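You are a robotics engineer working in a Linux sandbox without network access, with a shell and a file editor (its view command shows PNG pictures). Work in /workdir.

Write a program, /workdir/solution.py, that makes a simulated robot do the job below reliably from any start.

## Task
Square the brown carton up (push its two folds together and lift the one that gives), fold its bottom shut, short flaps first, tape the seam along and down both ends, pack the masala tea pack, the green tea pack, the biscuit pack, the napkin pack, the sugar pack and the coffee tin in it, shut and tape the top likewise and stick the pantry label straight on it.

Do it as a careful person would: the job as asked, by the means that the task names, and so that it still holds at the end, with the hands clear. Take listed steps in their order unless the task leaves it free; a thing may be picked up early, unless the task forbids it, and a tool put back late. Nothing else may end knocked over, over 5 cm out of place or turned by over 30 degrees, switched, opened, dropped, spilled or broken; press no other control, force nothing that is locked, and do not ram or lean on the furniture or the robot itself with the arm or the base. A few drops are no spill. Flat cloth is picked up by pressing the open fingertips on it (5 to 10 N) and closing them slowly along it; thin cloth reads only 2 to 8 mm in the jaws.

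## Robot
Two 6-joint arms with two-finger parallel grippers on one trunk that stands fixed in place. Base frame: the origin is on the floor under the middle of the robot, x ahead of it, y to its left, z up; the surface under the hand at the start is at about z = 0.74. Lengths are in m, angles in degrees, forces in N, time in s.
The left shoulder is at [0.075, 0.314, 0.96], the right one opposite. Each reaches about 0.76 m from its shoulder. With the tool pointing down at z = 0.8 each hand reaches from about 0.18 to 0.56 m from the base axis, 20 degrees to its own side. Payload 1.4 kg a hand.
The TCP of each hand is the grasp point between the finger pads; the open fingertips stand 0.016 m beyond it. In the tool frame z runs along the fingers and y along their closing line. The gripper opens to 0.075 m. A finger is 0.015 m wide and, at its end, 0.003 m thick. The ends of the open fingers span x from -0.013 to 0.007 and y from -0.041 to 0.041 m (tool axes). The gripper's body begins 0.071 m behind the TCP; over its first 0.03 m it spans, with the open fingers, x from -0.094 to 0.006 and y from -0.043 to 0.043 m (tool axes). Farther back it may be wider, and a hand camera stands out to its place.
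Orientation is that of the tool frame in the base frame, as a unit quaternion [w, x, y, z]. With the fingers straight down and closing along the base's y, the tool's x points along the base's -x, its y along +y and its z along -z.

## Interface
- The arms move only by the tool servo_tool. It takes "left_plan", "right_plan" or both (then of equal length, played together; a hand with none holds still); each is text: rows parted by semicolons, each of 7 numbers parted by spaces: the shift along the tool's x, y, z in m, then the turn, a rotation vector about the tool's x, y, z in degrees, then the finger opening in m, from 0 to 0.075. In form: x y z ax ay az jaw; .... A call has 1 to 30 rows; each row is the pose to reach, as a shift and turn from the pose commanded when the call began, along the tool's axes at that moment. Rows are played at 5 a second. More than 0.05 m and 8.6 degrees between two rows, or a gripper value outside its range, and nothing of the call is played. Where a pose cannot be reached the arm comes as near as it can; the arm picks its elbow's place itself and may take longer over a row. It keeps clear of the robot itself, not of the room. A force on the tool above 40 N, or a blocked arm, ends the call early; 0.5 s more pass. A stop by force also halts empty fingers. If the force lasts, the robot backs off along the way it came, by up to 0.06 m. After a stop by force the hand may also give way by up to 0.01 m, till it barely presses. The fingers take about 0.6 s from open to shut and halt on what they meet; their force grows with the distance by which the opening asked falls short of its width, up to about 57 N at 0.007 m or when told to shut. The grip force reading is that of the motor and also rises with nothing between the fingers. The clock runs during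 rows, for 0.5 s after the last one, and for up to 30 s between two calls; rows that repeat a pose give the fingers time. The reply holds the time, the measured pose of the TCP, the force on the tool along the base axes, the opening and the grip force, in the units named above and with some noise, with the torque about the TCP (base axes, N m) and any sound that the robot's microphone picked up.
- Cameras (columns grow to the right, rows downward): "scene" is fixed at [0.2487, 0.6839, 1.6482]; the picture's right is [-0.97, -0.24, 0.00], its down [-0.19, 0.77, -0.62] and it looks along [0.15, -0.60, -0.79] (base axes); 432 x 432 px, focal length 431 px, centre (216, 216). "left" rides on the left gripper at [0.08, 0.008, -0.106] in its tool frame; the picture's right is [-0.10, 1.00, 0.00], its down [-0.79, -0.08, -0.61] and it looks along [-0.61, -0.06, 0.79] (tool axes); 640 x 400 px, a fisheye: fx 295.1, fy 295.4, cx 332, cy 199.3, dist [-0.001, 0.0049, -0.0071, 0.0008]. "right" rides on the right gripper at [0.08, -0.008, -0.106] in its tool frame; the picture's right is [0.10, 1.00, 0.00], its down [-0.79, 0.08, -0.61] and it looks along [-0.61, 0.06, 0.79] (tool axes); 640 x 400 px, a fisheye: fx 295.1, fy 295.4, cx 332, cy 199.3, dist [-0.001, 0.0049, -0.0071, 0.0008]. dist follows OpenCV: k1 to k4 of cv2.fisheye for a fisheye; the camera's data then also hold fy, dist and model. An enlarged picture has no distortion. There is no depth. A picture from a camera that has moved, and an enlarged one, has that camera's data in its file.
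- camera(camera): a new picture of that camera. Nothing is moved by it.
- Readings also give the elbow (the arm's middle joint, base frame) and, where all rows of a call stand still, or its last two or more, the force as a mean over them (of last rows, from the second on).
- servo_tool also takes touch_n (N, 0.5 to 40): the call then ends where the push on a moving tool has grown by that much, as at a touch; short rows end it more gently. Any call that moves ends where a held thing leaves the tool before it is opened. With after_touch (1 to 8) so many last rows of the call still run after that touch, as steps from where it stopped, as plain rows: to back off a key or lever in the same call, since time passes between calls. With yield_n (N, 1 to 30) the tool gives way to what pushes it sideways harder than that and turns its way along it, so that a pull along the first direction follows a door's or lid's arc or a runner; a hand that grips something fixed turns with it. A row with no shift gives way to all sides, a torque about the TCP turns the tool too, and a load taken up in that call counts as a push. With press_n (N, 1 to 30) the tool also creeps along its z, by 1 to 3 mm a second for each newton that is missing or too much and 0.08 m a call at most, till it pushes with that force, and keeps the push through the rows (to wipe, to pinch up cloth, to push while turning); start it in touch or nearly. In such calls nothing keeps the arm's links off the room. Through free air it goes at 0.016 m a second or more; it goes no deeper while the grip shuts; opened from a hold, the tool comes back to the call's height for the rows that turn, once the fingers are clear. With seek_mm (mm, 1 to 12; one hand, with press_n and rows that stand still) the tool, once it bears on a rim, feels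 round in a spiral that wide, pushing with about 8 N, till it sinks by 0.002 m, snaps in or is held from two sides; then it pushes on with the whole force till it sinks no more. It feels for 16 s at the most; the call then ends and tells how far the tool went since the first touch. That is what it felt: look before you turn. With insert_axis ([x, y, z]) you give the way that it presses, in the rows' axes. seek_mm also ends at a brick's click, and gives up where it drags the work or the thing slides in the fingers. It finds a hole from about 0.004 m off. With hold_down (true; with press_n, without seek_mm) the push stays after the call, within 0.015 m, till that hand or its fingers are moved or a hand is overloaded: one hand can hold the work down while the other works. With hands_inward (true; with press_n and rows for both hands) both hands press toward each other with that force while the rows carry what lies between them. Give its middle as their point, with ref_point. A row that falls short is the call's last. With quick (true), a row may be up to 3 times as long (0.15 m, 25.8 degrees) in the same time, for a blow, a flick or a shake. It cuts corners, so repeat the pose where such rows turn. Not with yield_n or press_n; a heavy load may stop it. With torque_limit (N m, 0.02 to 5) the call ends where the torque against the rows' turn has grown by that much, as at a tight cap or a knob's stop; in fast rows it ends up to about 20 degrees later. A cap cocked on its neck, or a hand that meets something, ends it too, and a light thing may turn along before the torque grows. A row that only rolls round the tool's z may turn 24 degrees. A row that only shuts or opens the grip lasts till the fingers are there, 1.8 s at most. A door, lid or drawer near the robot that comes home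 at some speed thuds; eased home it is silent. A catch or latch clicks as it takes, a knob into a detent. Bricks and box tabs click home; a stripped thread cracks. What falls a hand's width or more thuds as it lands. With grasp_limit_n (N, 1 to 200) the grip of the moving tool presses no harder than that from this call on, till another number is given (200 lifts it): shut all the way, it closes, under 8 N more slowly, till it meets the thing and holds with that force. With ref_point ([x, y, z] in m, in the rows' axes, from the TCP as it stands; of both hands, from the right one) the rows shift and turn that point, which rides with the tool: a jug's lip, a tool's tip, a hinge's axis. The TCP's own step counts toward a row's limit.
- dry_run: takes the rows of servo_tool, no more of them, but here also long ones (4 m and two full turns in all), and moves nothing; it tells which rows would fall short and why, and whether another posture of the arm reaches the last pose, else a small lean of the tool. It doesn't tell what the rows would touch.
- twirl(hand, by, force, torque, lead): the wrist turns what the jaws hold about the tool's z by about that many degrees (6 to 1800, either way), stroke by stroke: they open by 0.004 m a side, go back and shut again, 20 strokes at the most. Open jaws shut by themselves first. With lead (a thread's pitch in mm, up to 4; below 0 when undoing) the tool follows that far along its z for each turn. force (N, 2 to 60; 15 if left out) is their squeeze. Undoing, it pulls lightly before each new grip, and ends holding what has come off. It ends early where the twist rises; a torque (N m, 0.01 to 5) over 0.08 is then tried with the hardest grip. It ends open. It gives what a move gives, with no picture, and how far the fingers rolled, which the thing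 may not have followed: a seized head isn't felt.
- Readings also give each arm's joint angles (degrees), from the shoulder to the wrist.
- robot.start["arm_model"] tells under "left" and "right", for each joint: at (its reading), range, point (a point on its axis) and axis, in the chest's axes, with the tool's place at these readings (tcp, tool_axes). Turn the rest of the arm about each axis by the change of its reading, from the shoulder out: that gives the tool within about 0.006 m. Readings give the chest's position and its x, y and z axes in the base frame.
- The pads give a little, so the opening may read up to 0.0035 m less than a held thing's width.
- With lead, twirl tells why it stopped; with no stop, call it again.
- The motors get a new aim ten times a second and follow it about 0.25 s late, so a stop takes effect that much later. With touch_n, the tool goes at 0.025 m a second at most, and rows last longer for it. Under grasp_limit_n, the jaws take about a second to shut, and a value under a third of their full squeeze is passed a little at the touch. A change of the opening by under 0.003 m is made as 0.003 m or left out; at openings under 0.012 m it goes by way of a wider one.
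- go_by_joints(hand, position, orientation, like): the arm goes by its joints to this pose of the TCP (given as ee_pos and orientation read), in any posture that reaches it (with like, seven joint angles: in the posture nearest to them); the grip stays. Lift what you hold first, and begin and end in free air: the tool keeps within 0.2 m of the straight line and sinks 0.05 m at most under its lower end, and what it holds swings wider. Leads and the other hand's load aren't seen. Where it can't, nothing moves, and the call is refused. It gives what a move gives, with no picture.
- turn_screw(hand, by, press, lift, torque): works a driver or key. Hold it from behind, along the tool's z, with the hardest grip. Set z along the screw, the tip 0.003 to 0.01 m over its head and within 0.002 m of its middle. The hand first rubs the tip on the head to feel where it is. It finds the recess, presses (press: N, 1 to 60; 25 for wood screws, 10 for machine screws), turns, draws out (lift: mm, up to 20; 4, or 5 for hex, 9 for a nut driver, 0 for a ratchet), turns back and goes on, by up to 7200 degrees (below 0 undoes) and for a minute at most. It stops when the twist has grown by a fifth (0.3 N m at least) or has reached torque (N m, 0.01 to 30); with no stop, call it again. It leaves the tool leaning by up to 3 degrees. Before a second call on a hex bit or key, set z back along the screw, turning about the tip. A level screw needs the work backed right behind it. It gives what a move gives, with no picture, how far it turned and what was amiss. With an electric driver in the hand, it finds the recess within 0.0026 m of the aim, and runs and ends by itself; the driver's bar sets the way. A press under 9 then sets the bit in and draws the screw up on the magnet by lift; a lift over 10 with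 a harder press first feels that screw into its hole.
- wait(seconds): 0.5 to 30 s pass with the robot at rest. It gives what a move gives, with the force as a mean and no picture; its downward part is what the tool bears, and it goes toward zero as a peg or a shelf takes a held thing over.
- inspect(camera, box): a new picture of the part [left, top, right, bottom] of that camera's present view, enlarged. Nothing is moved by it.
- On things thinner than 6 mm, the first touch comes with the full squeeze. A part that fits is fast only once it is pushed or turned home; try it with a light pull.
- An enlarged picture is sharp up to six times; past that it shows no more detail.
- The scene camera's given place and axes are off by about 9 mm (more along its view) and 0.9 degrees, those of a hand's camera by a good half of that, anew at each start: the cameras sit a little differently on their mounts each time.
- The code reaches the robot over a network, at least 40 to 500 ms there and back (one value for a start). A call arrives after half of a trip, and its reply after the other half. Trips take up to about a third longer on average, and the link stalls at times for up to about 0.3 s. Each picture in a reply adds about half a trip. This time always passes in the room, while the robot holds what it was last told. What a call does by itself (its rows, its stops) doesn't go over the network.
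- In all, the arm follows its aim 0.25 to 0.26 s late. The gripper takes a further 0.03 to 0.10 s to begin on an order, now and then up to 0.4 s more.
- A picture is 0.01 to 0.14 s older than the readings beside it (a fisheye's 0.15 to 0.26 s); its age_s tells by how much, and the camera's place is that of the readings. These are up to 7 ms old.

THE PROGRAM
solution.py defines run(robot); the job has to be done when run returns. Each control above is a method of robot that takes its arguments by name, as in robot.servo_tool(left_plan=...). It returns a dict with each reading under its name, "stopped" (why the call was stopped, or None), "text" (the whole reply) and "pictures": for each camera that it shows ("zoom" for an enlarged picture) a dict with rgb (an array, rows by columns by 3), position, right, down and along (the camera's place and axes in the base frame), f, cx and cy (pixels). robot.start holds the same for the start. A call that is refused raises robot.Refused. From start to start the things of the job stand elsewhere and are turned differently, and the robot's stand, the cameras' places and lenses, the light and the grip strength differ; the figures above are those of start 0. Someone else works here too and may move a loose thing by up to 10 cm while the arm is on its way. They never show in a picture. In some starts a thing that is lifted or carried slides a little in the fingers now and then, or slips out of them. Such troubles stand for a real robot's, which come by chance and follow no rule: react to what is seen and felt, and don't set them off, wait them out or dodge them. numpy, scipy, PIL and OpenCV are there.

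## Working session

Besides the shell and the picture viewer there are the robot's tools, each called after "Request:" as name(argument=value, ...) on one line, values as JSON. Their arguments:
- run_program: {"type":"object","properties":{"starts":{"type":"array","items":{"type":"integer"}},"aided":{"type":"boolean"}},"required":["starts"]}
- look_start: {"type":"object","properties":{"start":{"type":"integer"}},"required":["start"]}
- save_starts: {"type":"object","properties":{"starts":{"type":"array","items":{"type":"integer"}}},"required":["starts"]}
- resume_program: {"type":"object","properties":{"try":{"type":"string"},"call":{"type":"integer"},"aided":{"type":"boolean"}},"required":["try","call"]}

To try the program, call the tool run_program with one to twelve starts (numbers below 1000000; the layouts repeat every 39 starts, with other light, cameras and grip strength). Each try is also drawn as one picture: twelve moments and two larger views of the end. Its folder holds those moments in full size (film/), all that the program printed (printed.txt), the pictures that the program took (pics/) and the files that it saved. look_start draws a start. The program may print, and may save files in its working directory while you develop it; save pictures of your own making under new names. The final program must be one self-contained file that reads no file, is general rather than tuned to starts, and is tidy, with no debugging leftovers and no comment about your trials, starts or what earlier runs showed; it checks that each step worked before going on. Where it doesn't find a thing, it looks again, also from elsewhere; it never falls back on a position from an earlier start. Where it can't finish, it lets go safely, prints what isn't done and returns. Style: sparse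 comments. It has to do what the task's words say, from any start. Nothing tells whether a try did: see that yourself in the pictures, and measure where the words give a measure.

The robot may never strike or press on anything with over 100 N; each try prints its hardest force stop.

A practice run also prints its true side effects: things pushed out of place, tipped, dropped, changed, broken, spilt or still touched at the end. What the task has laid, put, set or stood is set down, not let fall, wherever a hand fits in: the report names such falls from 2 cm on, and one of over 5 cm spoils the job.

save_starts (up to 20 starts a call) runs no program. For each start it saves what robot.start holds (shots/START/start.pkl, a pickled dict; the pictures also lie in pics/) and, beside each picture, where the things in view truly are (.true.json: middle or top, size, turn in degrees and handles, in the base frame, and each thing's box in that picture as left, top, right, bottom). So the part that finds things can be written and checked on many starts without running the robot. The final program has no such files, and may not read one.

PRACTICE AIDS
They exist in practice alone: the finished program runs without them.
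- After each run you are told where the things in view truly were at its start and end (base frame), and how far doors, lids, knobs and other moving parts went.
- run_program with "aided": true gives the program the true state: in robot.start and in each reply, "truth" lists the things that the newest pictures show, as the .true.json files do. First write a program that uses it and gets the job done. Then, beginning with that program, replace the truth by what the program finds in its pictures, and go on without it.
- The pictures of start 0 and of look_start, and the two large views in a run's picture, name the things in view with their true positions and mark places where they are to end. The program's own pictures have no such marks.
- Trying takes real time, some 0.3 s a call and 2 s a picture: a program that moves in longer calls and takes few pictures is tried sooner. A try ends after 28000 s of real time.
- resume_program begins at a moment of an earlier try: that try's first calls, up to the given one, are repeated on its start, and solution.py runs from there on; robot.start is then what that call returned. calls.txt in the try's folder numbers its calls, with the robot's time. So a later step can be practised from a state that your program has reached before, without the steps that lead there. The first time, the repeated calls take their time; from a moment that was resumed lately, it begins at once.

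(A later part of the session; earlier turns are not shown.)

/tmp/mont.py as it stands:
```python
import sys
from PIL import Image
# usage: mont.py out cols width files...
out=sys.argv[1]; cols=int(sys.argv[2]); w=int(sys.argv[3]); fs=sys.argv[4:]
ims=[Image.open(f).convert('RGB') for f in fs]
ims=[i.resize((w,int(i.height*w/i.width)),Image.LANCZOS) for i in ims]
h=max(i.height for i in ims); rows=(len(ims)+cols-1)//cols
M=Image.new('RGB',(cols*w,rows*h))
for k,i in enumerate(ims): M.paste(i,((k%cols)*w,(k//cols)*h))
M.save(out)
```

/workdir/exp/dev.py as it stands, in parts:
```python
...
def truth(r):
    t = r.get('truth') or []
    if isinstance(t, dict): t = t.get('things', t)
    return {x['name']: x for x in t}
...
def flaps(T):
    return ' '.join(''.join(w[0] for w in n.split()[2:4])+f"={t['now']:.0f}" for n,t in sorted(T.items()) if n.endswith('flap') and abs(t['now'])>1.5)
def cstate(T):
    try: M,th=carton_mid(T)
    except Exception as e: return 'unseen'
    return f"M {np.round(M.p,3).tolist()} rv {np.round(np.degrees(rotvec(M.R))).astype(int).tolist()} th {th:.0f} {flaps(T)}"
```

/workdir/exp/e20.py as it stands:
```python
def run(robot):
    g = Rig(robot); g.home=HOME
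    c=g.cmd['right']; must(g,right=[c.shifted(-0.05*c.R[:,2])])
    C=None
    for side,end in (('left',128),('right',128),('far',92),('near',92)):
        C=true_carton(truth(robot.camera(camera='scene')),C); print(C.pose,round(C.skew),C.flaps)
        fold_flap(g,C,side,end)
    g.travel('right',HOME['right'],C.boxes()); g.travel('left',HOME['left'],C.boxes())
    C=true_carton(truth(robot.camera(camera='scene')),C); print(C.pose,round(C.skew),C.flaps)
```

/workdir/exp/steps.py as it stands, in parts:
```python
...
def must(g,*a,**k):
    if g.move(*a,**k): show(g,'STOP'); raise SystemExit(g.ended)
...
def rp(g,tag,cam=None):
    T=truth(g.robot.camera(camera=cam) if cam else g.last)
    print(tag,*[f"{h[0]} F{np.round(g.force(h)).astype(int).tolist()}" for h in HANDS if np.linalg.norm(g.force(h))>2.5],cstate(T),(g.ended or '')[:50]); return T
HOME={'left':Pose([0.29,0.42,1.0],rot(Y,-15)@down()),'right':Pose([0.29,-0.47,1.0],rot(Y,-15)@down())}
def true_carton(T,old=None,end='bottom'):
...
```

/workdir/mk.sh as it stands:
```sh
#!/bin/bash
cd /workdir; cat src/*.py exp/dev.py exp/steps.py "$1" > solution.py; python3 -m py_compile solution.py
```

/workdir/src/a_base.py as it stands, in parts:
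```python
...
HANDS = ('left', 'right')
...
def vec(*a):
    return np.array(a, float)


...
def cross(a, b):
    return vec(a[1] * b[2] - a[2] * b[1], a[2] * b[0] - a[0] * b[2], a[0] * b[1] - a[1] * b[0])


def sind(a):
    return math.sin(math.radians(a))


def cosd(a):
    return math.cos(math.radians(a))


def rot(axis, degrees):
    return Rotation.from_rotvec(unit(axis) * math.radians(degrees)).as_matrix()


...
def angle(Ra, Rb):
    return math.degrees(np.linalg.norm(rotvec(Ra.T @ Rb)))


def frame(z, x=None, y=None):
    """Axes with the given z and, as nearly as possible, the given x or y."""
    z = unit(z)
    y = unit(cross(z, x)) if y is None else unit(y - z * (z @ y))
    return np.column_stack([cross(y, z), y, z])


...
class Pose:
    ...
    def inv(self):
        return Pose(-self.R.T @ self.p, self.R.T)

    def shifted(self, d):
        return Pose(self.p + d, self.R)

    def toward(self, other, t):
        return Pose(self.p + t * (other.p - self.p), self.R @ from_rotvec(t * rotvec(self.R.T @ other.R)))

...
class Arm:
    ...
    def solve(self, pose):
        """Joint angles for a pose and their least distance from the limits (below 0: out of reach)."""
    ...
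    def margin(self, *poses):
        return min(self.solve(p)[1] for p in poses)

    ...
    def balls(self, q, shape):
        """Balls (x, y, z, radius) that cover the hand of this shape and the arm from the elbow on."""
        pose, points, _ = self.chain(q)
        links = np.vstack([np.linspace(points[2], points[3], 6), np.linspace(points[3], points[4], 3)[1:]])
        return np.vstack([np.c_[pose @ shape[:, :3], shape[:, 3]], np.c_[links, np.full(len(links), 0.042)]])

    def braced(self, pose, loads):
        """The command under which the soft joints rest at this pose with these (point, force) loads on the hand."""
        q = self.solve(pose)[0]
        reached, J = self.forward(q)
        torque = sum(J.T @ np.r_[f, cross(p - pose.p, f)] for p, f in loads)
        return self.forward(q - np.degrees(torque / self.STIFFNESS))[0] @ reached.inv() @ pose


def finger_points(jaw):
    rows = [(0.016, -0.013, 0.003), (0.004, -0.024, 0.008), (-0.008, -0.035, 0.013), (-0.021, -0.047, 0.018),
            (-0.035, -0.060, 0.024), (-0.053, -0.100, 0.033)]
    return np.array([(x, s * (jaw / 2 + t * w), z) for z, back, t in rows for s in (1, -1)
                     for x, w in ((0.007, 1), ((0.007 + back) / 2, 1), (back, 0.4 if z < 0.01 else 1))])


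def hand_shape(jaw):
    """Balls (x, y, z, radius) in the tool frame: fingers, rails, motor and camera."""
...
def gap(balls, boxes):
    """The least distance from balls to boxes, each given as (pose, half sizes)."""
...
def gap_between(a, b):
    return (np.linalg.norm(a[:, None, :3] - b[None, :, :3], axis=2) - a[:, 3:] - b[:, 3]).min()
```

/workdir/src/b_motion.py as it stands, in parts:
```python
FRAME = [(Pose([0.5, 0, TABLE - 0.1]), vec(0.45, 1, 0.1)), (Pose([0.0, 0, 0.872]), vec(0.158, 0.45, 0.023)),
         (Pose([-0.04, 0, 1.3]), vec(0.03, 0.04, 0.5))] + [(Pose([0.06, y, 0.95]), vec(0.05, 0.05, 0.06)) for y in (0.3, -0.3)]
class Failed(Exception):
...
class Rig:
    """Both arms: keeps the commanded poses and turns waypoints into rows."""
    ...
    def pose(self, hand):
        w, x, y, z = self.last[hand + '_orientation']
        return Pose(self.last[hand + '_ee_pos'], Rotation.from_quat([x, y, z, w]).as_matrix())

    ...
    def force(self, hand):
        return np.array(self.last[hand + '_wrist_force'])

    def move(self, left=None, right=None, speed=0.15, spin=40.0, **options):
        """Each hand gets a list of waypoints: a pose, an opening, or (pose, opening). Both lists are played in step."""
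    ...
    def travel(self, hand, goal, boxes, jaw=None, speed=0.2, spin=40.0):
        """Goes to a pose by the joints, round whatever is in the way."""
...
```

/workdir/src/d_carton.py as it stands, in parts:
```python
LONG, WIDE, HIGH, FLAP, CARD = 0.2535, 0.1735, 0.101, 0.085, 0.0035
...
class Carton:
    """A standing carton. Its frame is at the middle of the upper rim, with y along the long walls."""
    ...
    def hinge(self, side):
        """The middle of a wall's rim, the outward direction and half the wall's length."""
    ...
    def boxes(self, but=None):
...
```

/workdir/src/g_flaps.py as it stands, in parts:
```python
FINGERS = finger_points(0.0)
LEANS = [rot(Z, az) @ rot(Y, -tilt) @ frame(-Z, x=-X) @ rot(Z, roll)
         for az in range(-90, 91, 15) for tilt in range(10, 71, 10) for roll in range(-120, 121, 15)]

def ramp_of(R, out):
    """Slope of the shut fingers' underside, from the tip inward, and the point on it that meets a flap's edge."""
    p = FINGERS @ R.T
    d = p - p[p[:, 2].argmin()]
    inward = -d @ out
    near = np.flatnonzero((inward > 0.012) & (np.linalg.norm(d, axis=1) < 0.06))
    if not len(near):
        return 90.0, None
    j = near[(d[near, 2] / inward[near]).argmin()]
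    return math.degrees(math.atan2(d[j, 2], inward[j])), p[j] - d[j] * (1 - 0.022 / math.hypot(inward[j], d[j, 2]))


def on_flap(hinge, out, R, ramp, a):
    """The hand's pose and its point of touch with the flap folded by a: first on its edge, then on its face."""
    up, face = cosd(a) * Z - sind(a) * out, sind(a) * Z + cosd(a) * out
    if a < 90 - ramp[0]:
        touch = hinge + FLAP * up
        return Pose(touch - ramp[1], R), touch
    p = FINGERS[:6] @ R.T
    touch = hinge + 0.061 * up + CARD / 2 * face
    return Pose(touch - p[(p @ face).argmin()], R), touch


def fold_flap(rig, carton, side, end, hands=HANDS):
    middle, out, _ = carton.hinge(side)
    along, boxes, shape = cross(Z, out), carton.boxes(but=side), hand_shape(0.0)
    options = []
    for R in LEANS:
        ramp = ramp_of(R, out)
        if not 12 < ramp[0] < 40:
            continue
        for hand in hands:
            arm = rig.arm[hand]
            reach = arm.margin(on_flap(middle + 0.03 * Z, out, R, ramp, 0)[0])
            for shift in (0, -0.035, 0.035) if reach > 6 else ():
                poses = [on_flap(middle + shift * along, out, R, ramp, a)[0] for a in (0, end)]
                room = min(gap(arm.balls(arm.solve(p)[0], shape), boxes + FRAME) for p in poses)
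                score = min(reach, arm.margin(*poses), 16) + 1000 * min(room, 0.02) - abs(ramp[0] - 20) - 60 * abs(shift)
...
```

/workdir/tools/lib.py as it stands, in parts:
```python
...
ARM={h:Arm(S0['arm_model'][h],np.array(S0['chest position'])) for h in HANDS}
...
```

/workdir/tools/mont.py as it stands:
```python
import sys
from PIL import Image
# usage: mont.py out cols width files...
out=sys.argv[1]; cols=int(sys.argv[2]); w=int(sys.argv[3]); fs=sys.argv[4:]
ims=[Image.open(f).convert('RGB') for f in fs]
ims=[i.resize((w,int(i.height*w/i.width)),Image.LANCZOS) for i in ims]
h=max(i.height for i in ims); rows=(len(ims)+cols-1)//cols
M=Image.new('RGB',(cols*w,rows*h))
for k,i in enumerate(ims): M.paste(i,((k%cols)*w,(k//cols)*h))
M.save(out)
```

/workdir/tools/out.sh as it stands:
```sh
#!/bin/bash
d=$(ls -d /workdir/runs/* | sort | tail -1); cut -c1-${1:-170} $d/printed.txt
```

Request:
resume_program(try="039_start26", call=38, aided=true)

```text
start 26: the program ran to its end; ended at 177 s after 58 calls; force stops 0; side effects: none; picture: runs/047_start26/film.png
truly, at the start (base frame, m): brown carton middle [0.424, -0.087, 0.742], turned -91.0 degrees; masala tea pack middle [0.293, 0.08, 0.76], turned 8.0 degrees; brown carton inside top [0.38, -0.086, 0.828], turned -91.0 degrees; green tea pack middle [0.352, 0.306, 0.76], turned 34.0 degrees; biscuit pack middle [0.395, 0.134, 0.755], turned -73.0 degrees; napkin pack middle [0.507, 0.179, 0.753], turned -116.0 degrees; sugar pack middle [0.606, -0.123, 0.757], turned -158.0 degrees; coffee tin middle [0.288, 0.172, 0.76], turned 135.0 degrees; pantry label middle [0.734, -0.294, 0.815], turned -113.0 degrees; brown carton right bottom flap middle [0.33, -0.295, 0.745],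 turned to -0.0 degrees (shut 90.0, open 0.0); brown carton back bottom flap middle [0.327, -0.255, 0.752], turned to 0.0 degrees (shut 90.0, open 0.0); fuse carrier middle [0.293, 0.7, 0.765], turned 180.0 degrees; parts board middle [0.293, 0.7, 0.757], turned -90.0 degrees; brown carton back wall middle [0.421, -0.257, 0.752], turned to 178.0 degrees (shut 90.0, open 0.0); red tape gun middle [0.51, -0.56, 0.769], turned 0.0 degrees; cover plate middle [0.453, 0.695, 0.753], turned -90.0 degrees
truly, at the end (base frame, m): brown carton middle [0.264, -0.067, 0.876], turned -83.0 degrees; masala tea pack middle [0.256, 0.108, 0.76], turned 16.0 degrees; brown carton inside top [0.35, -0.056, 0.921], turned -83.0 degrees; green tea pack middle [0.352, 0.306, 0.76], turned 34.0 degrees; biscuit pack middle [0.339, 0.148, 0.755], turned -127.0 degrees; napkin pack middle [0.507, 0.179, 0.753], turned -116.0 degrees; sugar pack middle [0.606, -0.123, 0.757], turned -158.0 degrees; coffee tin middle [0.288, 0.172, 0.76], turned 135.0 degrees; pantry label middle [0.734, -0.294, 0.815], turned -113.0 degrees; brown carton right bottom flap middle [0.361, -0.22, 0.966], turned to -1.0 degrees (shut 90.0, open 0.0); brown carton right wall middle [0.361, -0.22, 0.876], turned to 64.2 degrees (shut 90.0, open 0.0); brown carton right top flap middle [0.361, -0.22, 0.787], turned to 0.2 degrees (shut 90.0, open 0.0); red tape gun middle [0.51, -0.56, 0.769], turned 0.0 degrees; fuse carrier middle [0.293, 0.7, 0.765], turned 180.0 degrees; parts board middle [0.293, 0.7, 0.757], turned -90.0 degrees; brown carton back bottom flap middle [0.428, -0.121, 0.97], turned to 1.4 degrees (shut 90.0, open 0.0)
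truly, parts that move: brown carton right bottom flap turns from 90 (shut) to 0 (open) degrees: -0 at the start, -1 to 14.7 on the way, -1 at the end; brown carton back bottom flap turns from 90 (shut) to 0 (open) degrees: 0 at the start, -3.2 to 6.5 on the way, 1.4 at the end; brown carton back wall turns from 90 (shut) to 0 (open) degrees: 178 at the start, 99.8 to 178 on the way, 115 at the end; brown carton left bottom flap turns from 90 (shut) to 0 (open) degrees: 1.2 at the start, 1.2 to 29.8 on the way, 11.1 at the end; brown carton front bottom flap turns from 90 (shut) to 0 (open) degrees: 0.9 at the start, -4.2 to 0.9 on the way, -2.9 at the end; brown carton right wall turns from 90 (shut) to 0 (open) degrees: 76.4 at the start, 61.7 to 80.2 on the way, 64.2 at the end; brown carton left wall turns from 90 (shut) to 0 (open) degrees: 76.4 at the start, 64.1 to 80.2 on the way, 64.2 at the end; brown carton left top flap turns from 90 (shut) to 0 (open) degrees: -0.7 at the start, -0.7 to -0.7 on the way, -0.7 at the end
2, -0.193, 0.876] rv [-3, 90, 2] th 74 lb=13 rb=2 
45 r F[2, -2, 2] M [0.308, -0.162, 0.876] rv [-2, 90, 2] th 71 fb=-2 rb=2 
60 M [0.313, -0.143, 0.876] rv [-1, 90, 1] th 71 fb=-2 rb=2 
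75 r F[1, -2, 2] M [0.318, -0.13, 0.876] rv [-1, 90, 1] th 70 fb=-2 rb=2 
90 r F[-1, -2, 6] M [0.319, -0.13, 0.876] rv [-1, 90, 1] th 70 bt=2 fb=-2 rb=8 
110 r F[-2, 0, 9] M [0.321, -0.13, 0.876] rv [-1, 90, 1] th 70 bb=-3 bt=3 fb=-2 rb=14 
128 r F[-1, 1, 13] M [0.325, -0.129, 0.876] rv [-1, 90, 1] th 70 bb=-3 bt=5 fb=-2 rb=15 
[0.3308, -0.1044, 0.927] x[1.0, 0.0, -0.0] z[0.0, 0.0, 1.0] -21 {'near': -2.6, 'far': -1.2, 'left': 12.7, 'right': 0.5}
fold far 27 left [0.4117, -0.1709, 0.927] x[-0.74, -0.59, 0.32] z[0.17, -0.62, -0.77] 24
0 l F[5, -4, 2] M [0.331, -0.104, 0.875] rv [0, 90, 0] th 69 fb=-3 lb=13 
0 l F[3, -3, 2] M [0.329, -0.104, 0.875] rv [0, 90, 0] th 69 fb=-2 lb=12 
8 l F[4, -2, 2] M [0.287, -0.098, 0.875] rv [1, 90, -1] th 69 bb=2 bt=-2 fb=-2 lb=12 
25 l F[5, -3, 6] M [0.266, -0.097, 0.875] rv [1, 90, -1] th 69 bb=5 bt=-2 fb=-2 lb=12 
45 l F[5, -2, 8] M [0.251, -0.099, 0.873] rv [1, 88, -1] th 68 bb=6 bt=-2 fb=-3 lb=12 
60 l F[6, -2, 12] M [0.247, -0.101, 0.873] rv [0, 88, 0] th 66 bb=6 bt=-2 fb=-3 lb=13 
75 l F[-1, 6, 13] M [0.244, -0.108, 0.873] rv [0, 88, 0] th 62 bb=6 bt=-3 fb=-4 lb=13 
90 l F[2, 5, 16] M [0.246, -0.114, 0.873] rv [0, 88, 0] th 62 bb=5 bt=-2 fb=-4 lb=13 
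92 l F[-1, 5, 16] M [0.246, -0.115, 0.873] rv [0, 88, 0] th 62 bb=5 bt=-2 fb=-4 lb=12 
[0.248, -0.1115, 0.9238] x[1.0, 0.0, -0.0] z[0.0, 0.0, 1.0] -25 {'near': -3.2, 'far': 1.4, 'left': 12.2, 'right': -1.0}
fold near 39 right [0.1692, -0.0751, 0.9238] x[-0.88, 0.34, -0.32] z[0.45, 0.45, -0.77] 20
0 M [0.248, -0.112, 0.873] rv [0, 89, 0] th 65 fb=-3 lb=12 
0 r F[1, -1, 3] M [0.248, -0.112, 0.873] rv [0, 89, 0] th 65 fb=-3 lb=12 
8 r F[-2, 1, 2] M [0.249, -0.111, 0.873] rv [0, 89, 0] th 65 fb=-3 lb=12 
25 r F[-4, 1, 6] M [0.269, -0.109, 0.874] rv [0, 89, 0] th 67 fb=-3 ft=-4 lb=12 
45 r F[1, 1, 2] M [0.302, -0.102, 0.875] rv [-3, 90, 3] th 64 fb=-3 lb=11 
60 r F[-2, 1, 3] M [0.323, -0.099, 0.875] rv [-3, 90, 4] th 65 fb=-3 lb=11 
75 r F[0, 1, 2] M [0.341, -0.098, 0.875] rv [-5, 90, 5] th 66 fb=-3 ft=-2 lb=11 
90 r F[-2, -1, 7] M [0.348, -0.094, 0.875] rv [-5, 90, 5] th 65 fb=-3 ft=-2 lb=11 
92 r F[-2, -1, 8] M [0.348, -0.094, 0.875] rv [-5, 90, 6] th 64 fb=-3 ft=-2 lb=11 
[0.3464, -0.0941, 0.9267] x[0.99, 0.12, -0.0] z[0.0, 0.0, 1.0] -26 {'near': 59, 'far': 1.4, 'left': 12.2, 'right': -1.0}
```

```bash
cd /workdir; tools/out.sh 130 | head -24; python3 tools/mont.py /tmp/m.png 3 400 $(ls runs/047_start26/film/*.png | sed -n '2p;3p;4p;5p;8p;11p')
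```

```text
[0.3227, -0.1036, 0.9258] x[1.0, -0.02, 0.0] z[0.0, 0.0, 1.0] -14 {'near': 0.9, 'far': -1.4, 'left': 1.2, 'right': -0.8}
fold left 33 left [0.3588, 0.0144, 0.9258] x[0.07, 0.93, -0.35] z[0.35, -0.35, -0.87] 21
0 l F[2, -2, 2] M [0.323, -0.103, 0.876] rv [1, 90, 0] th 76  
0 l F[2, -2, 1] M [0.323, -0.103, 0.876] rv [1, 90, 0] th 76  
8 l F[-3, 4, 2] M [0.322, -0.104, 0.876] rv [1, 90, 0] th 76 lb=7 
25 l F[1, 1, 4] M [0.318, -0.122, 0.876] rv [1, 90, 0] th 75 lb=14 
45 M [0.304, -0.175, 0.876] rv [-1, 90, 1] th 77 lb=8 
60 l F[0, 1, 3] M [0.303, -0.186, 0.876] rv [-1, 90, 2] th 77 lb=11 
75 l F[0, 1, 5] M [0.303, -0.189, 0.876] rv [-1, 90, 2] th 78 fb=-2 lb=17 
90 l F[0, 1, 6] M [0.305, -0.191, 0.876] rv [-1, 90, 2] th 79 fb=-2 lb=20 
110 l F[1, -2, 8] M [0.305, -0.191, 0.876] rv [-1, 90, 2] th 80 fb=-4 lb=30 
128 M [0.299, -0.223, 0.876] rv [-3, 90, 3] th 80 lb=12 
[0.2991, -0.2248, 0.9263] x[1.0, 0.06, -0.0] z[0.0, 0.0, 1.0] -10 {'near': -1.3, 'far': -1.4, 'left': 12.7, 'right': -0.8}
fold right 28 right [0.3067, -0.3514, 0.9263] x[-0.18, -0.92, -0.35] z[0.43, 0.25, -0.87] 21
0 r F[2, 1, 2] M [0.299, -0.225, 0.876] rv [-3, 90, 2] th 80 lb=13 
0 M [0.299, -0.225, 0.876] rv [-3, 90, 2] th 80 lb=13 
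8 r F[2, -2, 2] M [0.299, -0.224, 0.876] rv [-3, 90, 2] th 80 lb=13 rb=3 
25 r F[1, 0, 2] M [0.302, -0.193, 0.876] rv [-3, 90, 2] th 74 lb=13 rb=2 
45 r F[2, -2, 2] M [0.308, -0.162, 0.876] rv [-2, 90, 2] th 71 fb=-2 rb=2 
60 M [0.313, -0.143, 0.876] rv [-1, 90, 1] th 71 fb=-2 rb=2 
75 r F[1, -2, 2] M [0.318, -0.13, 0.876] rv [-1, 90, 1] th 70 fb=-2 rb=2 
90 r F[-1, -2, 6] M [0.319, -0.13, 0.876] rv [-1, 90, 1] th 70 bt=2 fb=-2 rb=8 
110 r F[-2, 0, 9] M [0.321, -0.13, 0.876] rv [-1, 90, 1] th 70 bb=-3 bt=3 fb=-2 rb=14 
128 r F[-1, 1, 13] M [0.325, -0.129, 0.876] rv [-1, 90, 1] th 70 bb=-3 bt=5 fb=-2 rb=15 
```

View /tmp/m.png

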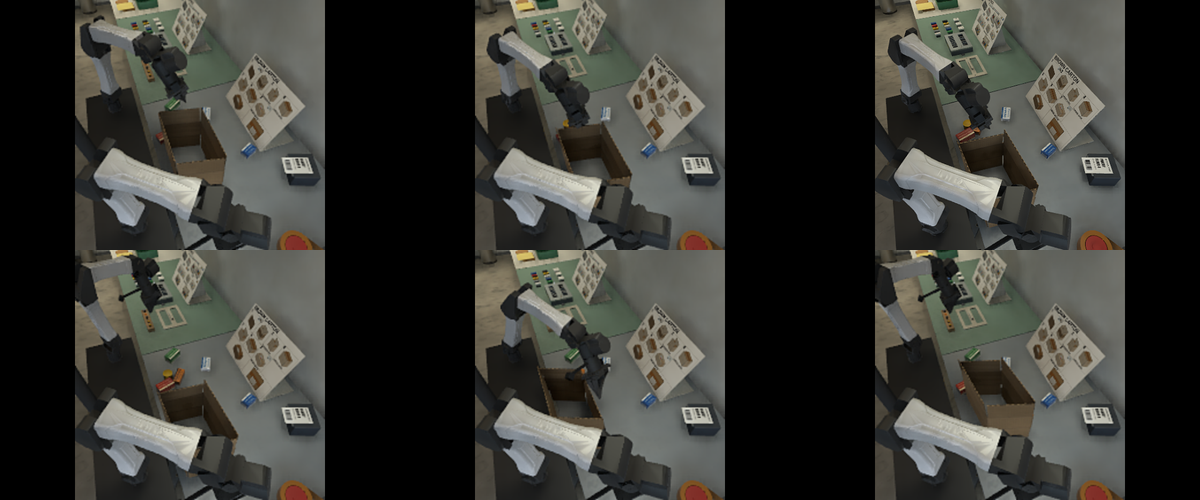

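```bash
cd /workdir; cat > exp/e21.py <<'E'
def run(robot):
    g = Rig(robot); g.home=HOME
    c=g.cmd['right']; must(g,right=[c.shifted(-0.05*c.R[:,2])])
    C=true_carton(truth(robot.camera(camera='scene')))
    g.travel('right',HOME['right'],C.boxes())
    K,out,_=C.hinge('left'); E=K+0.085*Z; z=-rot(Z,25)@out
    for name,R in (('wedge',frame(z,x=cross(Z,z))),('wedge2',frame(z,x=-cross(Z,z))),('ramp',frame(z,x=Z))):
        at=lambda d,h: Pose(E+(d-0.016)*z+h*Z,R)
        m=g.arm['left'].margin(at(0.01,0.07),at(0.06,0)); print(name,m)
        if m<3: continue
        g.travel('left',at(0.01,0.06),C.boxes(),jaw=0)
        for d in (0.008,0.02,0.035,0.05,0.065):
            must(g,left=[at(d,0.08 if name=='ramp' else 0.05),at(d,-0.012 if d<0.03 else 0),at(d,-0.012 if d<0.03 else 0)],speed=0.08)
            P=g.pose('left').inv()@E; print(d,np.round(P*1000).astype(int),g.force('left').round(),cstate(truth(g.last)))
            must(g,left=at(d,0.08 if name=='ramp' else 0.05))
E
./mk.sh exp/e21.py
```

```text
(no output)
```

Request:
resume_program(try="039_start26", call=38, aided=true)

```text
start 26: the program ran to its end; ended at 128 s after 27 calls; force stops 0; side effects: none; picture: runs/048_start26/film.png
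truly, at the start (base frame, m): brown carton middle [0.424, -0.087, 0.742], turned -91.0 degrees; masala tea pack middle [0.293, 0.08, 0.76], turned 8.0 degrees; brown carton inside top [0.38, -0.086, 0.828], turned -91.0 degrees; green tea pack middle [0.352, 0.306, 0.76], turned 34.0 degrees; biscuit pack middle [0.395, 0.134, 0.755], turned -73.0 degrees; napkin pack middle [0.507, 0.179, 0.753], turned -116.0 degrees; sugar pack middle [0.606, -0.123, 0.757], turned -158.0 degrees; coffee tin middle [0.288, 0.172, 0.76], turned 135.0 degrees; pantry label middle [0.734, -0.294, 0.815], turned -113.0 degrees; brown carton right bottom flap middle [0.33, -0.295, 0.745], turned to -0.0 degrees (shut 90.0, open 0.0); brown carton back bottom flap middle [0.327, -0.255, 0.752], turned to 0.0 degrees (shut 90.0, open 0.0); fuse carrier middle [0.293, 0.7, 0.765], turned 180.0 degrees; parts board middle [0.293, 0.7, 0.757], turned -90.0 degrees; brown carton back wall middle [0.421, -0.257, 0.752], turned to 178.0 degrees (shut 90.0, open 0.0); red tape gun middle [0.51, -0.56, 0.769], turned 0.0 degrees; cover plate middle [0.453, 0.695, 0.753], turned -90.0 degrees
truly, at the end (base frame, m): brown carton middle [0.241, -0.09, 0.876], turned -92.0 degrees; masala tea pack middle [0.256, 0.108, 0.76], turned 16.0 degrees; brown carton inside top [0.328, -0.093, 0.921], turned -92.0 degrees; green tea pack middle [0.352, 0.306, 0.76], turned 34.0 degrees; biscuit pack middle [0.339, 0.148, 0.755], turned -127.0 degrees; napkin pack middle [0.507, 0.179, 0.753], turned -116.0 degrees; sugar pack middle [0.606, -0.123, 0.757], turned -158.0 degrees; coffee tin middle [0.288, 0.172, 0.76], turned 135.0 degrees; pantry label middle [0.734, -0.294, 0.815], turned -113.0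 degrees; brown carton left bottom flap middle [0.33, 0.016, 0.966], turned to 1.5 degrees (shut 90.0, open 0.0); brown carton front bottom flap middle [0.242, -0.09, 0.97], turned to 1.3 degrees (shut 90.0, open 0.0); brown carton back bottom flap middle [0.412, -0.129, 0.97], turned to -1.4 degrees (shut 90.0, open 0.0); brown carton left wall middle [0.33, 0.017, 0.876], turned to 78.6 degrees (shut 90.0, open 0.0); brown carton back wall middle [0.411, -0.129, 0.876], turned to 101.4 degrees (shut 90.0, open 0.0); brown carton right bottom flap middle [0.322, -0.237, 0.966], turned to -0.8 degrees (shut 90.0, open 0.0); brown carton right wall middle [0.322, -0.236, 0.876], turned to 78.6 degrees (shut 90.0, open 0.0)
truly, parts that move: brown carton right bottom flap turns from 90 (shut) to 0 (open) degrees: -0 at the start, -0.8 to -0 on the way, -0.8 at the end; brown carton back bottom flap turns from 90 (shut) to 0 (open) degrees: 0 at the start, -1.5 to 0 on the way, -1.4 at the end; brown carton back wall turns from 90 (shut) to 0 (open) degrees: 178 at the start, 101.4 to 178 on the way, 101.4 at the end; brown carton left bottom flap turns from 90 (shut) to 0 (open) degrees: 1.2 at the start, 1.2 to 3.4 on the way, 1.5 at the end; brown carton front bottom flap turns from 90 (shut) to 0 (open) degrees: 0.9 at the start, 0.8 to 2.2 on the way, 1.3 at the end; brown carton right wall turns from 90 (shut) to 0 (open) degrees: 76.4 at the start, 76.4 to 78.6 on the way, 78.6 at the end; brown carton left wall turns from 90 (shut) to 0 (open) degrees: 76.4 at the start, 76.3 to 78.6 on the way, 78.6 at the end; brown carton left top flap turns from 90 (shut) to 0 (open) degrees: -0.7 at the start, -0.7 to -0.7 on the way, -0.7 at the end
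wedge 17.180133167952917
0.008 [-1  0  7] [-0.  1.  3.] M [0.323, -0.104, 0.876] rv [1, 90, -1] th 77 
0.02 [-3 -4 -5] [0. 1. 4.] M [0.323, -0.104, 0.876] rv [1, 90, -1] th 76 lb=3
0.035 [ -2 -21 -20] [-1.  1.  5.] M [0.323, -0.105, 0.876] rv [1, 90, -1] th 77 lb=2
0.05 [ -3 -30 -38] [-2.  2.  7.] M [0.324, -0.107, 0.876] rv [1, 90, -1] th 78 fb=2
0.065 [ -3 -29 -52] [-1.  2.  8.] M [0.325, -0.109, 0.876] rv [1, 90, -1] th 78 fb=2 lb=2
wedge2 21.176196185363665
0.008 [-1 -3  7] [-0.  0.  3.] M [0.325, -0.109, 0.876] rv [1, 90, -1] th 78 
0.02 [ 1 -1 -3] [1. 2. 4.] M [0.325, -0.109, 0.876] rv [1, 90, -1] th 78 lb=2
0.035 [  1   4 -20] [-1.  1.  2.] M [0.325, -0.109, 0.876] rv [1, 90, -1] th 78 
0.05 [  1  10 -34] [-1.  1.  3.] M [0.325, -0.109, 0.876] rv [1, 90, -1] th 78 lb=2
0.065 [  1  15 -49] [-0.  0.  5.] M [0.326, -0.109, 0.876] rv [2, 90, -1] th 79 lb=2
ramp -62.0
```

```bash
cd /workdir; python3 - <<'E'
s=open('src/a_base.py').read()
s=s.replace('''(0.004, -0.024, 0.008), (-0.008, -0.035, 0.013), (-0.021, -0.047, 0.018),
            (-0.035, -0.060, 0.024), (-0.053, -0.100, 0.033)]''','''(0.004, -0.022, 0.004), (-0.008, -0.033, 0.006), (-0.021, -0.045, 0.009),
            (-0.035, -0.060, 0.014), (-0.053, -0.100, 0.030)]''')
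open('src/a_base.py','w').write(s)
s=open('src/g_flaps.py').read()
a=s.index("    p = FINGERS @ R.T\n    d ="); b=s.index("def on_flap")
s=s[:a]+'''    p = FINGERS @ R.T
    depth = p @ (cosd(30) * Z + sind(30) * out)
    tip, back = p[depth[:6].argmin()], p[18 + depth[18:24].argmin()]
    inward, up = (tip - back) @ out, back[2] - tip[2]
    if math.hypot(inward, up) < 0.027:
        return 90.0, None
    return math.degrees(math.atan2(up, inward)) % 360, tip + (back - tip) * 0.02 / math.hypot(inward, up)


'''+s[b:]
s=s.replace("if not 12 < ramp[0] < 40:","if not 5 < ramp[0] < 42:")
open('src/g_flaps.py','w').write(s)
E
cat > /tmp/t.py <<'E'
import sys; sys.path.insert(0,'/workdir/tools')
from lib import *
HS=hand_shape(0)
for cx,cy,top in ((0.34,-0.12,0.926),(0.34,-0.24,0.926),(0.38,-0.02,0.926),(0.36,-0.12,0.845)):
  for side in ('right','left','far','near'):
    C=Carton(Pose([cx,cy,top]),0,dict(left=95,right=95) if side in('far','near') else {}); K,out,half=C.hinge(side); e=cross(Z,out); B=C.boxes(side)
    res=[]
    for h in HANDS:
      for R in LEANS:
        r=ramp_of(R,out)
        if not 5<r[0]<50: continue
        if ARM[h].margin(on_flap(K+0.03*Z,out,R,r,0)[0])<8: continue
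        end=128 if side in('left','right') else 90
        for t in (-0.04,0,0.04):
            P=[on_flap(K+t*e,out,R,r,a)[0] for a in (0,end)]
            if ARM[h].margin(*P)<8: continue
            cl=min(gap(ARM[h].balls(ARM[h].solve(Q)[0],HS),B+FRAME) for Q in P)
            if cl>0.005: res.append((round(r[0]),h,round(cl*1000),t,np.round(R[:,2],2).tolist(),np.round(R[:,0],1).tolist()))
    res.sort(key=lambda x:abs(x[0]-20))
    print(cx,cy,top,side,len(res)); 
    for h in HANDS:
        r=[x for x in res if x[1]==h and x[2]>=10]
        if r: print('    ',len(r),r[0])
E
time python3 /tmp/t.py
```

```text
0.34 -0.12 0.926 right 31
     6 (27, 'left', 13, 0.04, [0.22, -0.84, -0.5], [0.4, 0.5, -0.8])
     15 (31, 'right', 14, 0.04, [0.43, -0.25, -0.87], [-0.1, -1.0, 0.2])
0.34 -0.12 0.926 left 30
     3 (45, 'left', 10, -0.04, [0.5, 0.0, -0.87], [-0.0, 1.0, -0.0])
     18 (27, 'right', 12, -0.04, [0.22, 0.84, -0.5], [0.4, -0.5, -0.8])
0.34 -0.12 0.926 far 66
     3 (41, 'left', 14, 0, [0.54, -0.54, -0.64], [-0.0, 0.7, -0.7])
     8 (41, 'right', 14, 0, [0.54, 0.54, -0.64], [-0.0, -0.7, -0.7])
0.34 -0.12 0.926 near 68
     9 (33, 'left', 13, 0, [0.0, -0.64, -0.77], [-0.9, -0.4, 0.3])
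     9 (33, 'right', 13, 0, [0.0, 0.64, -0.77], [-0.9, 0.4, 0.3])
0.34 -0.24 0.926 right 34
     22 (30, 'right', 12, 0, [0.22, -0.84, -0.5], [-0.1, 0.5, -0.9])
0.34 -0.24 0.926 left 36
     25 (27, 'right', 13, -0.04, [0.22, 0.84, -0.5], [0.4, -0.5, -0.8])
0.34 -0.24 0.926 far 72
     13 (41, 'right', 14, 0, [0.54, -0.54, -0.64], [-0.0, 0.7, -0.7])
0.34 -0.24 0.926 near 20
     5 (33, 'left', 13, 0, [0.0, -0.64, -0.77], [-0.9, -0.4, 0.3])
0.38 -0.02 0.926 right 35
     15 (27, 'left', 12, 0.04, [0.22, -0.84, -0.5], [0.4, 0.5, -0.8])
     11 (31, 'right', 14, 0.04, [0.43, -0.25, -0.87], [-0.1, -1.0, 0.2])
0.38 -0.02 0.926 left 36
     8 (31, 'left', 14, -0.04, [0.43, 0.25, -0.87], [-0.1, 1.0, 0.2])
     17 (27, 'right', 11, -0.04, [0.22, 0.84, -0.5], [0.4, -0.5, -0.8])
0.38 -0.02 0.926 far 70
     5 (41, 'left', 14, 0, [0.54, -0.54, -0.64], [-0.0, 0.7, -0.7])
     6 (41, 'right', 14, 0, [0.54, 0.54, -0.64], [-0.0, -0.7, -0.7])
0.38 -0.02 0.926 near 68
     9 (33, 'left', 13, 0, [0.0, -0.64, -0.77], [-0.9, -0.4, 0.3])
     9 (33, 'right', 13, 0, [0.0, 0.64, -0.77], [-0.9, 0.4, 0.3])
0.36 -0.12 0.845 right 49
     12 (27, 'left', 13, 0.04, [0.22, -0.84, -0.5], [0.4, 0.5, -0.8])
     21 (31, 'right', 12, 0.04, [0.43, -0.75, -0.5], [-0.3, 0.4, -0.9])
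0.36 -0.12 0.845 left 52
     16 (31, 'left', 14, -0.04, [0.43, 0.25, -0.87], [-0.1, 1.0, 0.2])
     18 (27, 'right', 12, -0.04, [0.22, 0.84, -0.5], [0.4, -0.5, -0.8])
0.36 -0.12 0.845 far 84
     5 (41, 'left', 14, 0, [0.54, -0.54, -0.64], [-0.0, 0.7, -0.7])
     10 (41, 'right', 14, 0, [0.54, 0.54, -0.64], [-0.0, -0.7, -0.7])
0.36 -0.12 0.845 near 75
     10 (33, 'left', 13, 0, [0.0, -0.64, -0.77], [-0.9, -0.4, 0.3])
     11 (33, 'right', 13, 0, [0.0, 0.64, -0.77], [-0.9, 0.4, 0.3])
real	0m5.854s
user	0m5.952s
sys	0m0.068s
```

```bash
cd /workdir; python3 - <<'E'
s=open('src/g_flaps.py').read()
a=s.index("def on_flap")
s=s[:a]+'''def on_flap(hinge, out, R, a):
    """The hand's pose and its point of touch with the flap folded by a: first on its edge, then on its face."""
    up, face = cosd(a) * Z - sind(a) * out, sind(a) * Z + cosd(a) * out
    slope, point = ramp_of(R, out)
    if a < 90 - slope:
        touch = hinge + FLAP * up
        return Pose(touch - point, R), touch
    p = FINGERS[:6] @ R.T
    touch = hinge + 0.062 * up + CARD / 2 * face
    return Pose(touch - p[(p @ face).argmin()], R), touch


def plan_fold(rig, carton, side, end, hands):
    """Hand, place on the hinge, and the hand's axes at the start and at the end of the stroke."""
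    middle, out, _ = carton.hinge(side)
    along, boxes, shape = cross(Z, out), carton.boxes(but=side) + FRAME, hand_shape(0.0)

    def ease(hand, pose):
        q, reach = rig.arm[hand].solve(pose)
        return min(reach, 15) - 15 + 1000 * (min(gap(rig.arm[hand].balls(q, shape), boxes), 0.02) - 0.02) if reach > 4 else -99

    starts = []
    for R in LEANS:
        slope = ramp_of(R, out)[0]
        for hand in hands if 5 < slope < 40 else ():
            if rig.arm[hand].margin(on_flap(middle + 0.03 * Z, out, R, 0)[0]) > 6:
                for shift in (0, -0.035, 0.035):
                    hinge = middle + shift * along
                    score = min(ease(hand, on_flap(hinge, out, R, a)[0]) for a in (0, 65))
                    starts.append((score - abs(slope - 20) - 60 * abs(shift) + 4 * (hand == 'right'), hand, hinge, R))
    plans = []
    for score, hand, hinge, R in sorted(starts, key=lambda s: -s[0])[:12]:
        for last in LEANS[np.einsum('nij,ij->n', LEANS, R) > 1 + 2 * cosd(40)]:
            finish = ease(hand, on_flap(hinge, out, last, end)[0])
            plans.append((score + finish - angle(R, last) / 8, hand, hinge, R, last))
    if not plans:
        raise Failed(f'the {side} flap is out of reach')
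    return max(plans, key=lambda p: p[0])


def fold_flap(rig, carton, side, end, hands=HANDS):
    score, hand, hinge, first, last = plan_fold(rig, carton, side, end, hands)
    out = carton.hinge(side)[1]
    print('fold', side, round(score), hand, Pose(hinge, first), round(ramp_of(first, out)[0]), round(angle(first, last)))

    def at(a, force=0.0, lift=0.0):
        R = Pose(hinge, first).toward(Pose(hinge, last), np.interp(a, (65, end), (0, 1))).R
        pose, touch = on_flap(hinge + lift * Z, out, R, a)
        lean = np.interp(a, (60, 90, 135), (20, 0, -20))
        return rig.arm[hand].braced(pose, [(touch, force * (cosd(lean) * Z + sind(lean) * out))])

    other = HANDS[hand == 'left']
    rig.travel(other, rig.home[other], carton.boxes())
    rig.travel(hand, at(0, lift=0.03), carton.boxes(), jaw=0.0)
    stroke = [(0, 0), (0, 3), (8, 7), (25, 8), (45, 8), (60, 7), (75, 6), (90, 5), (110, 5), (128, 5)]
    for a, force in [s for s in stroke if s[0] < end] + [(end, 5)]:
        rig.move(**{hand: at(a, force)}, speed=0.06); a in (25,60,90,end) and rp(rig,a)
    rig.move(**{hand: [at(end - 20), at(end - 40), at(end - 40, lift=0.04)]}, speed=0.08)
    carton.flaps[side] = end - 33
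'''
s=s.replace("LEANS = [rot","LEANS = np.array([rot").replace("         for az in range(-90, 91, 15) for tilt in range(10, 71, 10) for roll in range(-120, 121, 15)]","                  for az in range(-90, 91, 15) for tilt in range(10, 71, 10) for roll in range(-150, 151, 15)])")
open('src/g_flaps.py','w').write(s)
E
./mk.sh exp/e20.py
```

```text
(no output)
```

Request:
resume_program(try="039_start26", call=38, aided=true)

```text
start 26: the program ran to its end; ended at 169 s after 59 calls; force stops 1, the hardest at 40 N; side effects: none; picture: runs/049_start26/film.png
truly, at the start (base frame, m): brown carton middle [0.424, -0.087, 0.742], turned -91.0 degrees; masala tea pack middle [0.293, 0.08, 0.76], turned 8.0 degrees; brown carton inside top [0.38, -0.086, 0.828], turned -91.0 degrees; green tea pack middle [0.352, 0.306, 0.76], turned 34.0 degrees; biscuit pack middle [0.395, 0.134, 0.755], turned -73.0 degrees; napkin pack middle [0.507, 0.179, 0.753], turned -116.0 degrees; sugar pack middle [0.606, -0.123, 0.757], turned -158.0 degrees; coffee tin middle [0.288, 0.172, 0.76], turned 135.0 degrees; pantry label middle [0.734, -0.294, 0.815], turned -113.0 degrees; brown carton right bottom flap middle [0.33, -0.295, 0.745], turned to -0.0 degrees (shut 90.0, open 0.0); brown carton back bottom flap middle [0.327, -0.255, 0.752], turned to 0.0 degrees (shut 90.0, open 0.0); fuse carrier middle [0.293, 0.7, 0.765], turned 180.0 degrees; parts board middle [0.293, 0.7, 0.757], turned -90.0 degrees; brown carton back wall middle [0.421, -0.257, 0.752], turned to 178.0 degrees (shut 90.0, open 0.0); red tape gun middle [0.51, -0.56, 0.769], turned 0.0 degrees; cover plate middle [0.453, 0.695, 0.753], turned -90.0 degrees
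truly, at the end (base frame, m): brown carton middle [0.287, -0.057, 0.876], turned -91.0 degrees; masala tea pack middle [0.256, 0.11, 0.76], turned 14.0 degrees; brown carton inside top [0.373, -0.059, 0.921], turned -91.0 degrees; green tea pack middle [0.352, 0.306, 0.76], turned 34.0 degrees; biscuit pack middle [0.339, 0.148, 0.755], turned -127.0 degrees; napkin pack middle [0.507, 0.179, 0.753], turned -116.0 degrees; sugar pack middle [0.606, -0.123, 0.757], turned -158.0 degrees; coffee tin middle [0.288, 0.172, 0.76], turned 135.0 degrees; pantry label middle [0.734, -0.294, 0.815], turned -113.0 degrees; brown carton right wall middle [0.37, -0.188, 0.876], turned to 88.2 degrees (shut 90.0, open 0.0); brown carton right bottom flap middle [0.372, -0.154, 0.949], turned to 53.3 degrees (shut 90.0, open 0.0); red tape gun middle [0.51, -0.56, 0.769], turned 0.0 degrees; fuse carrier middle [0.293, 0.7, 0.765], turned 180.0 degrees; parts board middle [0.293, 0.7, 0.757], turned -90.0 degrees; brown carton right top flap middle [0.37, -0.188, 0.787], turned to 0.3 degrees (shut 90.0, open 0.0); brown carton left wall middle [0.376, 0.065, 0.876], turned to 88.2 degrees (shut 90.0, open 0.0)
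truly, parts that move: brown carton right bottom flap turns from 90 (shut) to 0 (open) degrees: -0 at the start, -0.8 to 103 on the way, 53.3 at the end; brown carton back bottom flap turns from 90 (shut) to 0 (open) degrees: 0 at the start, -2.6 to 3.3 on the way, 1.2 at the end; brown carton back wall turns from 90 (shut) to 0 (open) degrees: 178 at the start, 90.4 to 178 on the way, 91.9 at the end; brown carton left bottom flap turns from 90 (shut) to 0 (open) degrees: 1.2 at the start, 1.1 to 78.2 on the way, 41.7 at the end; brown carton front bottom flap turns from 90 (shut) to 0 (open) degrees: 0.9 at the start, -6.5 to 3.4 on the way, 1.4 at the end; brown carton right wall turns from 90 (shut) to 0 (open) degrees: 76.4 at the start, 76.4 to 90.3 on the way, 88.2 at the end; brown carton left wall turns from 90 (shut) to 0 (open) degrees: 76.4 at the start, 76.1 to 90.3 on the way, 88.2 at the end; brown carton left top flap turns from 90 (shut) to 0 (open) degrees: -0.7 at the start, -0.7 to -0.7 on the way, -0.7 at the end
[0.3227, -0.1036, 0.9258] x[1.0, -0.02, 0.0] z[0.0, 0.0, 1.0] -14 {'near': 0.9, 'far': -1.4, 'left': 1.2, 'right': -0.8}
fold left -6 right [0.3249, 0.0232, 0.9258] x[-0.0, -0.34, -0.94] z[0.0, 0.94, -0.34] 20 33
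25 r F[1, 2, 7] M [0.321, -0.118, 0.876] rv [1, 90, 0] th 76 lb=12 
60 r F[1, 3, 11] M [0.322, -0.119, 0.876] rv [1, 90, 0] th 76 fb=-6 lb=34 
90 r F[-3, 0, 4] M [0.302, -0.101, 0.876] rv [12, 89, -11] th 88 lb=78 
128 r F[0, 0, 6] M [0.302, -0.101, 0.876] rv [11, 89, -11] th 88 lb=78 
[0.2956, -0.1195, 0.9263] x[0.97, -0.22, 0.0] z[0.0, 0.0, 1.0] -4 {'near': -1.4, 'far': -1.4, 'left': 43.3, 'right': -0.8}
fold right -8 right [0.301, -0.2531, 0.9263] x[-0.1, -0.94, 0.32] z[0.56, -0.32, -0.77] 27 20
25 r F[-2, -3, 4] M [0.297, -0.119, 0.876] rv [10, 90, -10] th 85 lb=42 rb=22 
60 r F[2, 0, 3] M [0.298, -0.112, 0.876] rv [10, 90, -10] th 86 bb=-2 lb=42 rb=58 
90 r F[-1, -1, 5] M [0.3, -0.083, 0.876] rv [8, 90, -8] th 87 rb=64 
128 r F[-1, 3, 15] M [0.316, -0.087, 0.876] rv [8, 90, -8] th 88 bt=11 rb=103 
[0.3059, -0.0803, 0.926] x[0.99, -0.17, 0.0] z[0.0, 0.0, 1.0] -2 {'near': -1.3, 'far': -1.4, 'left': 41.7, 'right': 53.6}
fold far -16 right [0.3908, -0.0982, 0.926] x[-0.04, -0.84, -0.54] z[0.66, 0.38, -0.64] 38 10
25 r F[2, -2, 6] M [0.282, -0.074, 0.875] rv [9, 90, -9] th 90 bb=3 lb=42 rb=54 
60 r F[7, 5, 9] M [0.264, -0.065, 0.876] rv [6, 90, -6] th 90 bb=3 lb=42 rb=54 
90 r F[1, -3, 16] M [0.265, -0.064, 0.875] rv [6, 90, -6] th 89 lb=42 rb=54 
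92 r F[-2, -5, 15] M [0.265, -0.063, 0.876] rv [6, 90, -6] th 89 bb=-2 lb=42 rb=54 
[0.2609, -0.0612, 0.9262] x[1.0, -0.08, 0.0] z[0.0, 0.0, 1.0] -2 {'near': -1.3, 'far': 1.3, 'left': 41.7, 'right': 53.5}
fold near -27 right [0.1747, -0.0513, 0.9262] x[-0.87, 0.43, 0.25] z[0.0, 0.5, -0.87] 38 36
25 r F[-3, -1, 7] M [0.285, -0.061, 0.875] rv [4, 90, -4] th 89 fb=2 ft=-3 lb=42 rb=54 
60 r F[-4, 3, 15] M [0.322, -0.057, 0.874] rv [6, 90, -6] th 90 fb=3 ft=-10 lb=42 rb=54 
90 r F[-1, -2, 2] M [0.368, -0.058, 0.875] rv [2, 90, -2] th 88 ft=-2 lb=42 rb=53 
92 r F[0, -2, 2] M [0.368, -0.058, 0.875] rv [2, 90, -2] th 88 ft=-2 lb=42 rb=53 
[0.3731, -0.0615, 0.9266] x[1.0, -0.02, 0.0] z[0.0, 0.0, 1.0] -2 {'near': 59, 'far': 1.3, 'left': 41.7, 'right': 53.3}
```

```bash
cd /workdir; cat > exp/e22.py <<'E'
def tip_on(hinge,out,R,a,r=0.064):
    up, face = cosd(a) * Z - sind(a) * out, sind(a) * Z + cosd(a) * out
    p = FINGERS[:6] @ R.T; touch = hinge + r * up + CARD / 2 * face
    return Pose(touch - p[(p @ face).argmin()], R), touch, face
def pair(g,C,plan,end,steps,hold=0):
    def at(h,a,F=0,lift=0):
        side,R,sh=plan[h]; K,out,_=C.hinge(side); e=C.pose.R[:,0 if side in('left','right') else 1]
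        P,t,f=tip_on(K+sh*e+lift*Z,out,R,a); return g.arm[h].braced(P,[(t,F*f)])
    print({h:[round(g.arm[h].margin(at(h,a,F,l))) for a,F,l in ((-20,0,0.04),(0,3,0),(end,5,0))] for h in HANDS},
      [round(gap_between(*[g.arm[h].balls(g.arm[h].solve(at(h,a))[0],hand_shape(0)) for h in HANDS]),3) for a in (0,60,end)])
    return at
def run(robot):
    g = Rig(robot); g.home=HOME
    g.travel('right',HOME['right'],[(Pose([0.32,-0.1,0.87]),vec(.1,.14,.14))])
    C=true_carton(truth(robot.camera(camera='scene'))); print(C.pose,C.skew,C.flaps)
    plan={h:(h,rot(Y,-12)@rot(X,-s*30)@frame(-Z,x=s*Y),0.0) for h,s in (('left',1),('right',-1))}
    at=pair(g,C,plan,135,0)
    for h in HANDS: g.travel(h,at(h,-20),C.boxes(),jaw=0)
    both=lambda *w,**k: must(g,**{h:[at(h,*x) for x in w] for h in HANDS},speed=0.06)
    both((0,1),(20,3)); rp(g,20,'left'); both((40,4),(60,4)); rp(g,60,'right'); both((75,4),(90,4)); rp(g,90,'scene')
    for end in (90,115,140):
        both((end-20,4),(end,5)); rp(g,end); both((end-25,0),(end-50,0),(45,0)); rp(g,'rest')
    both((90,3),(120,4),(140,6)); rp(g,140); g.last=robot.wait(seconds=15); rp(g,'held'); both((115,0),(90,0),(45,0)); rp(g,'rest')
    both((20,0,0.03)); g.last=robot.wait(seconds=10); rp(g,'later','scene')
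E
./mk.sh exp/e22.py
```

```text
(no output)
```

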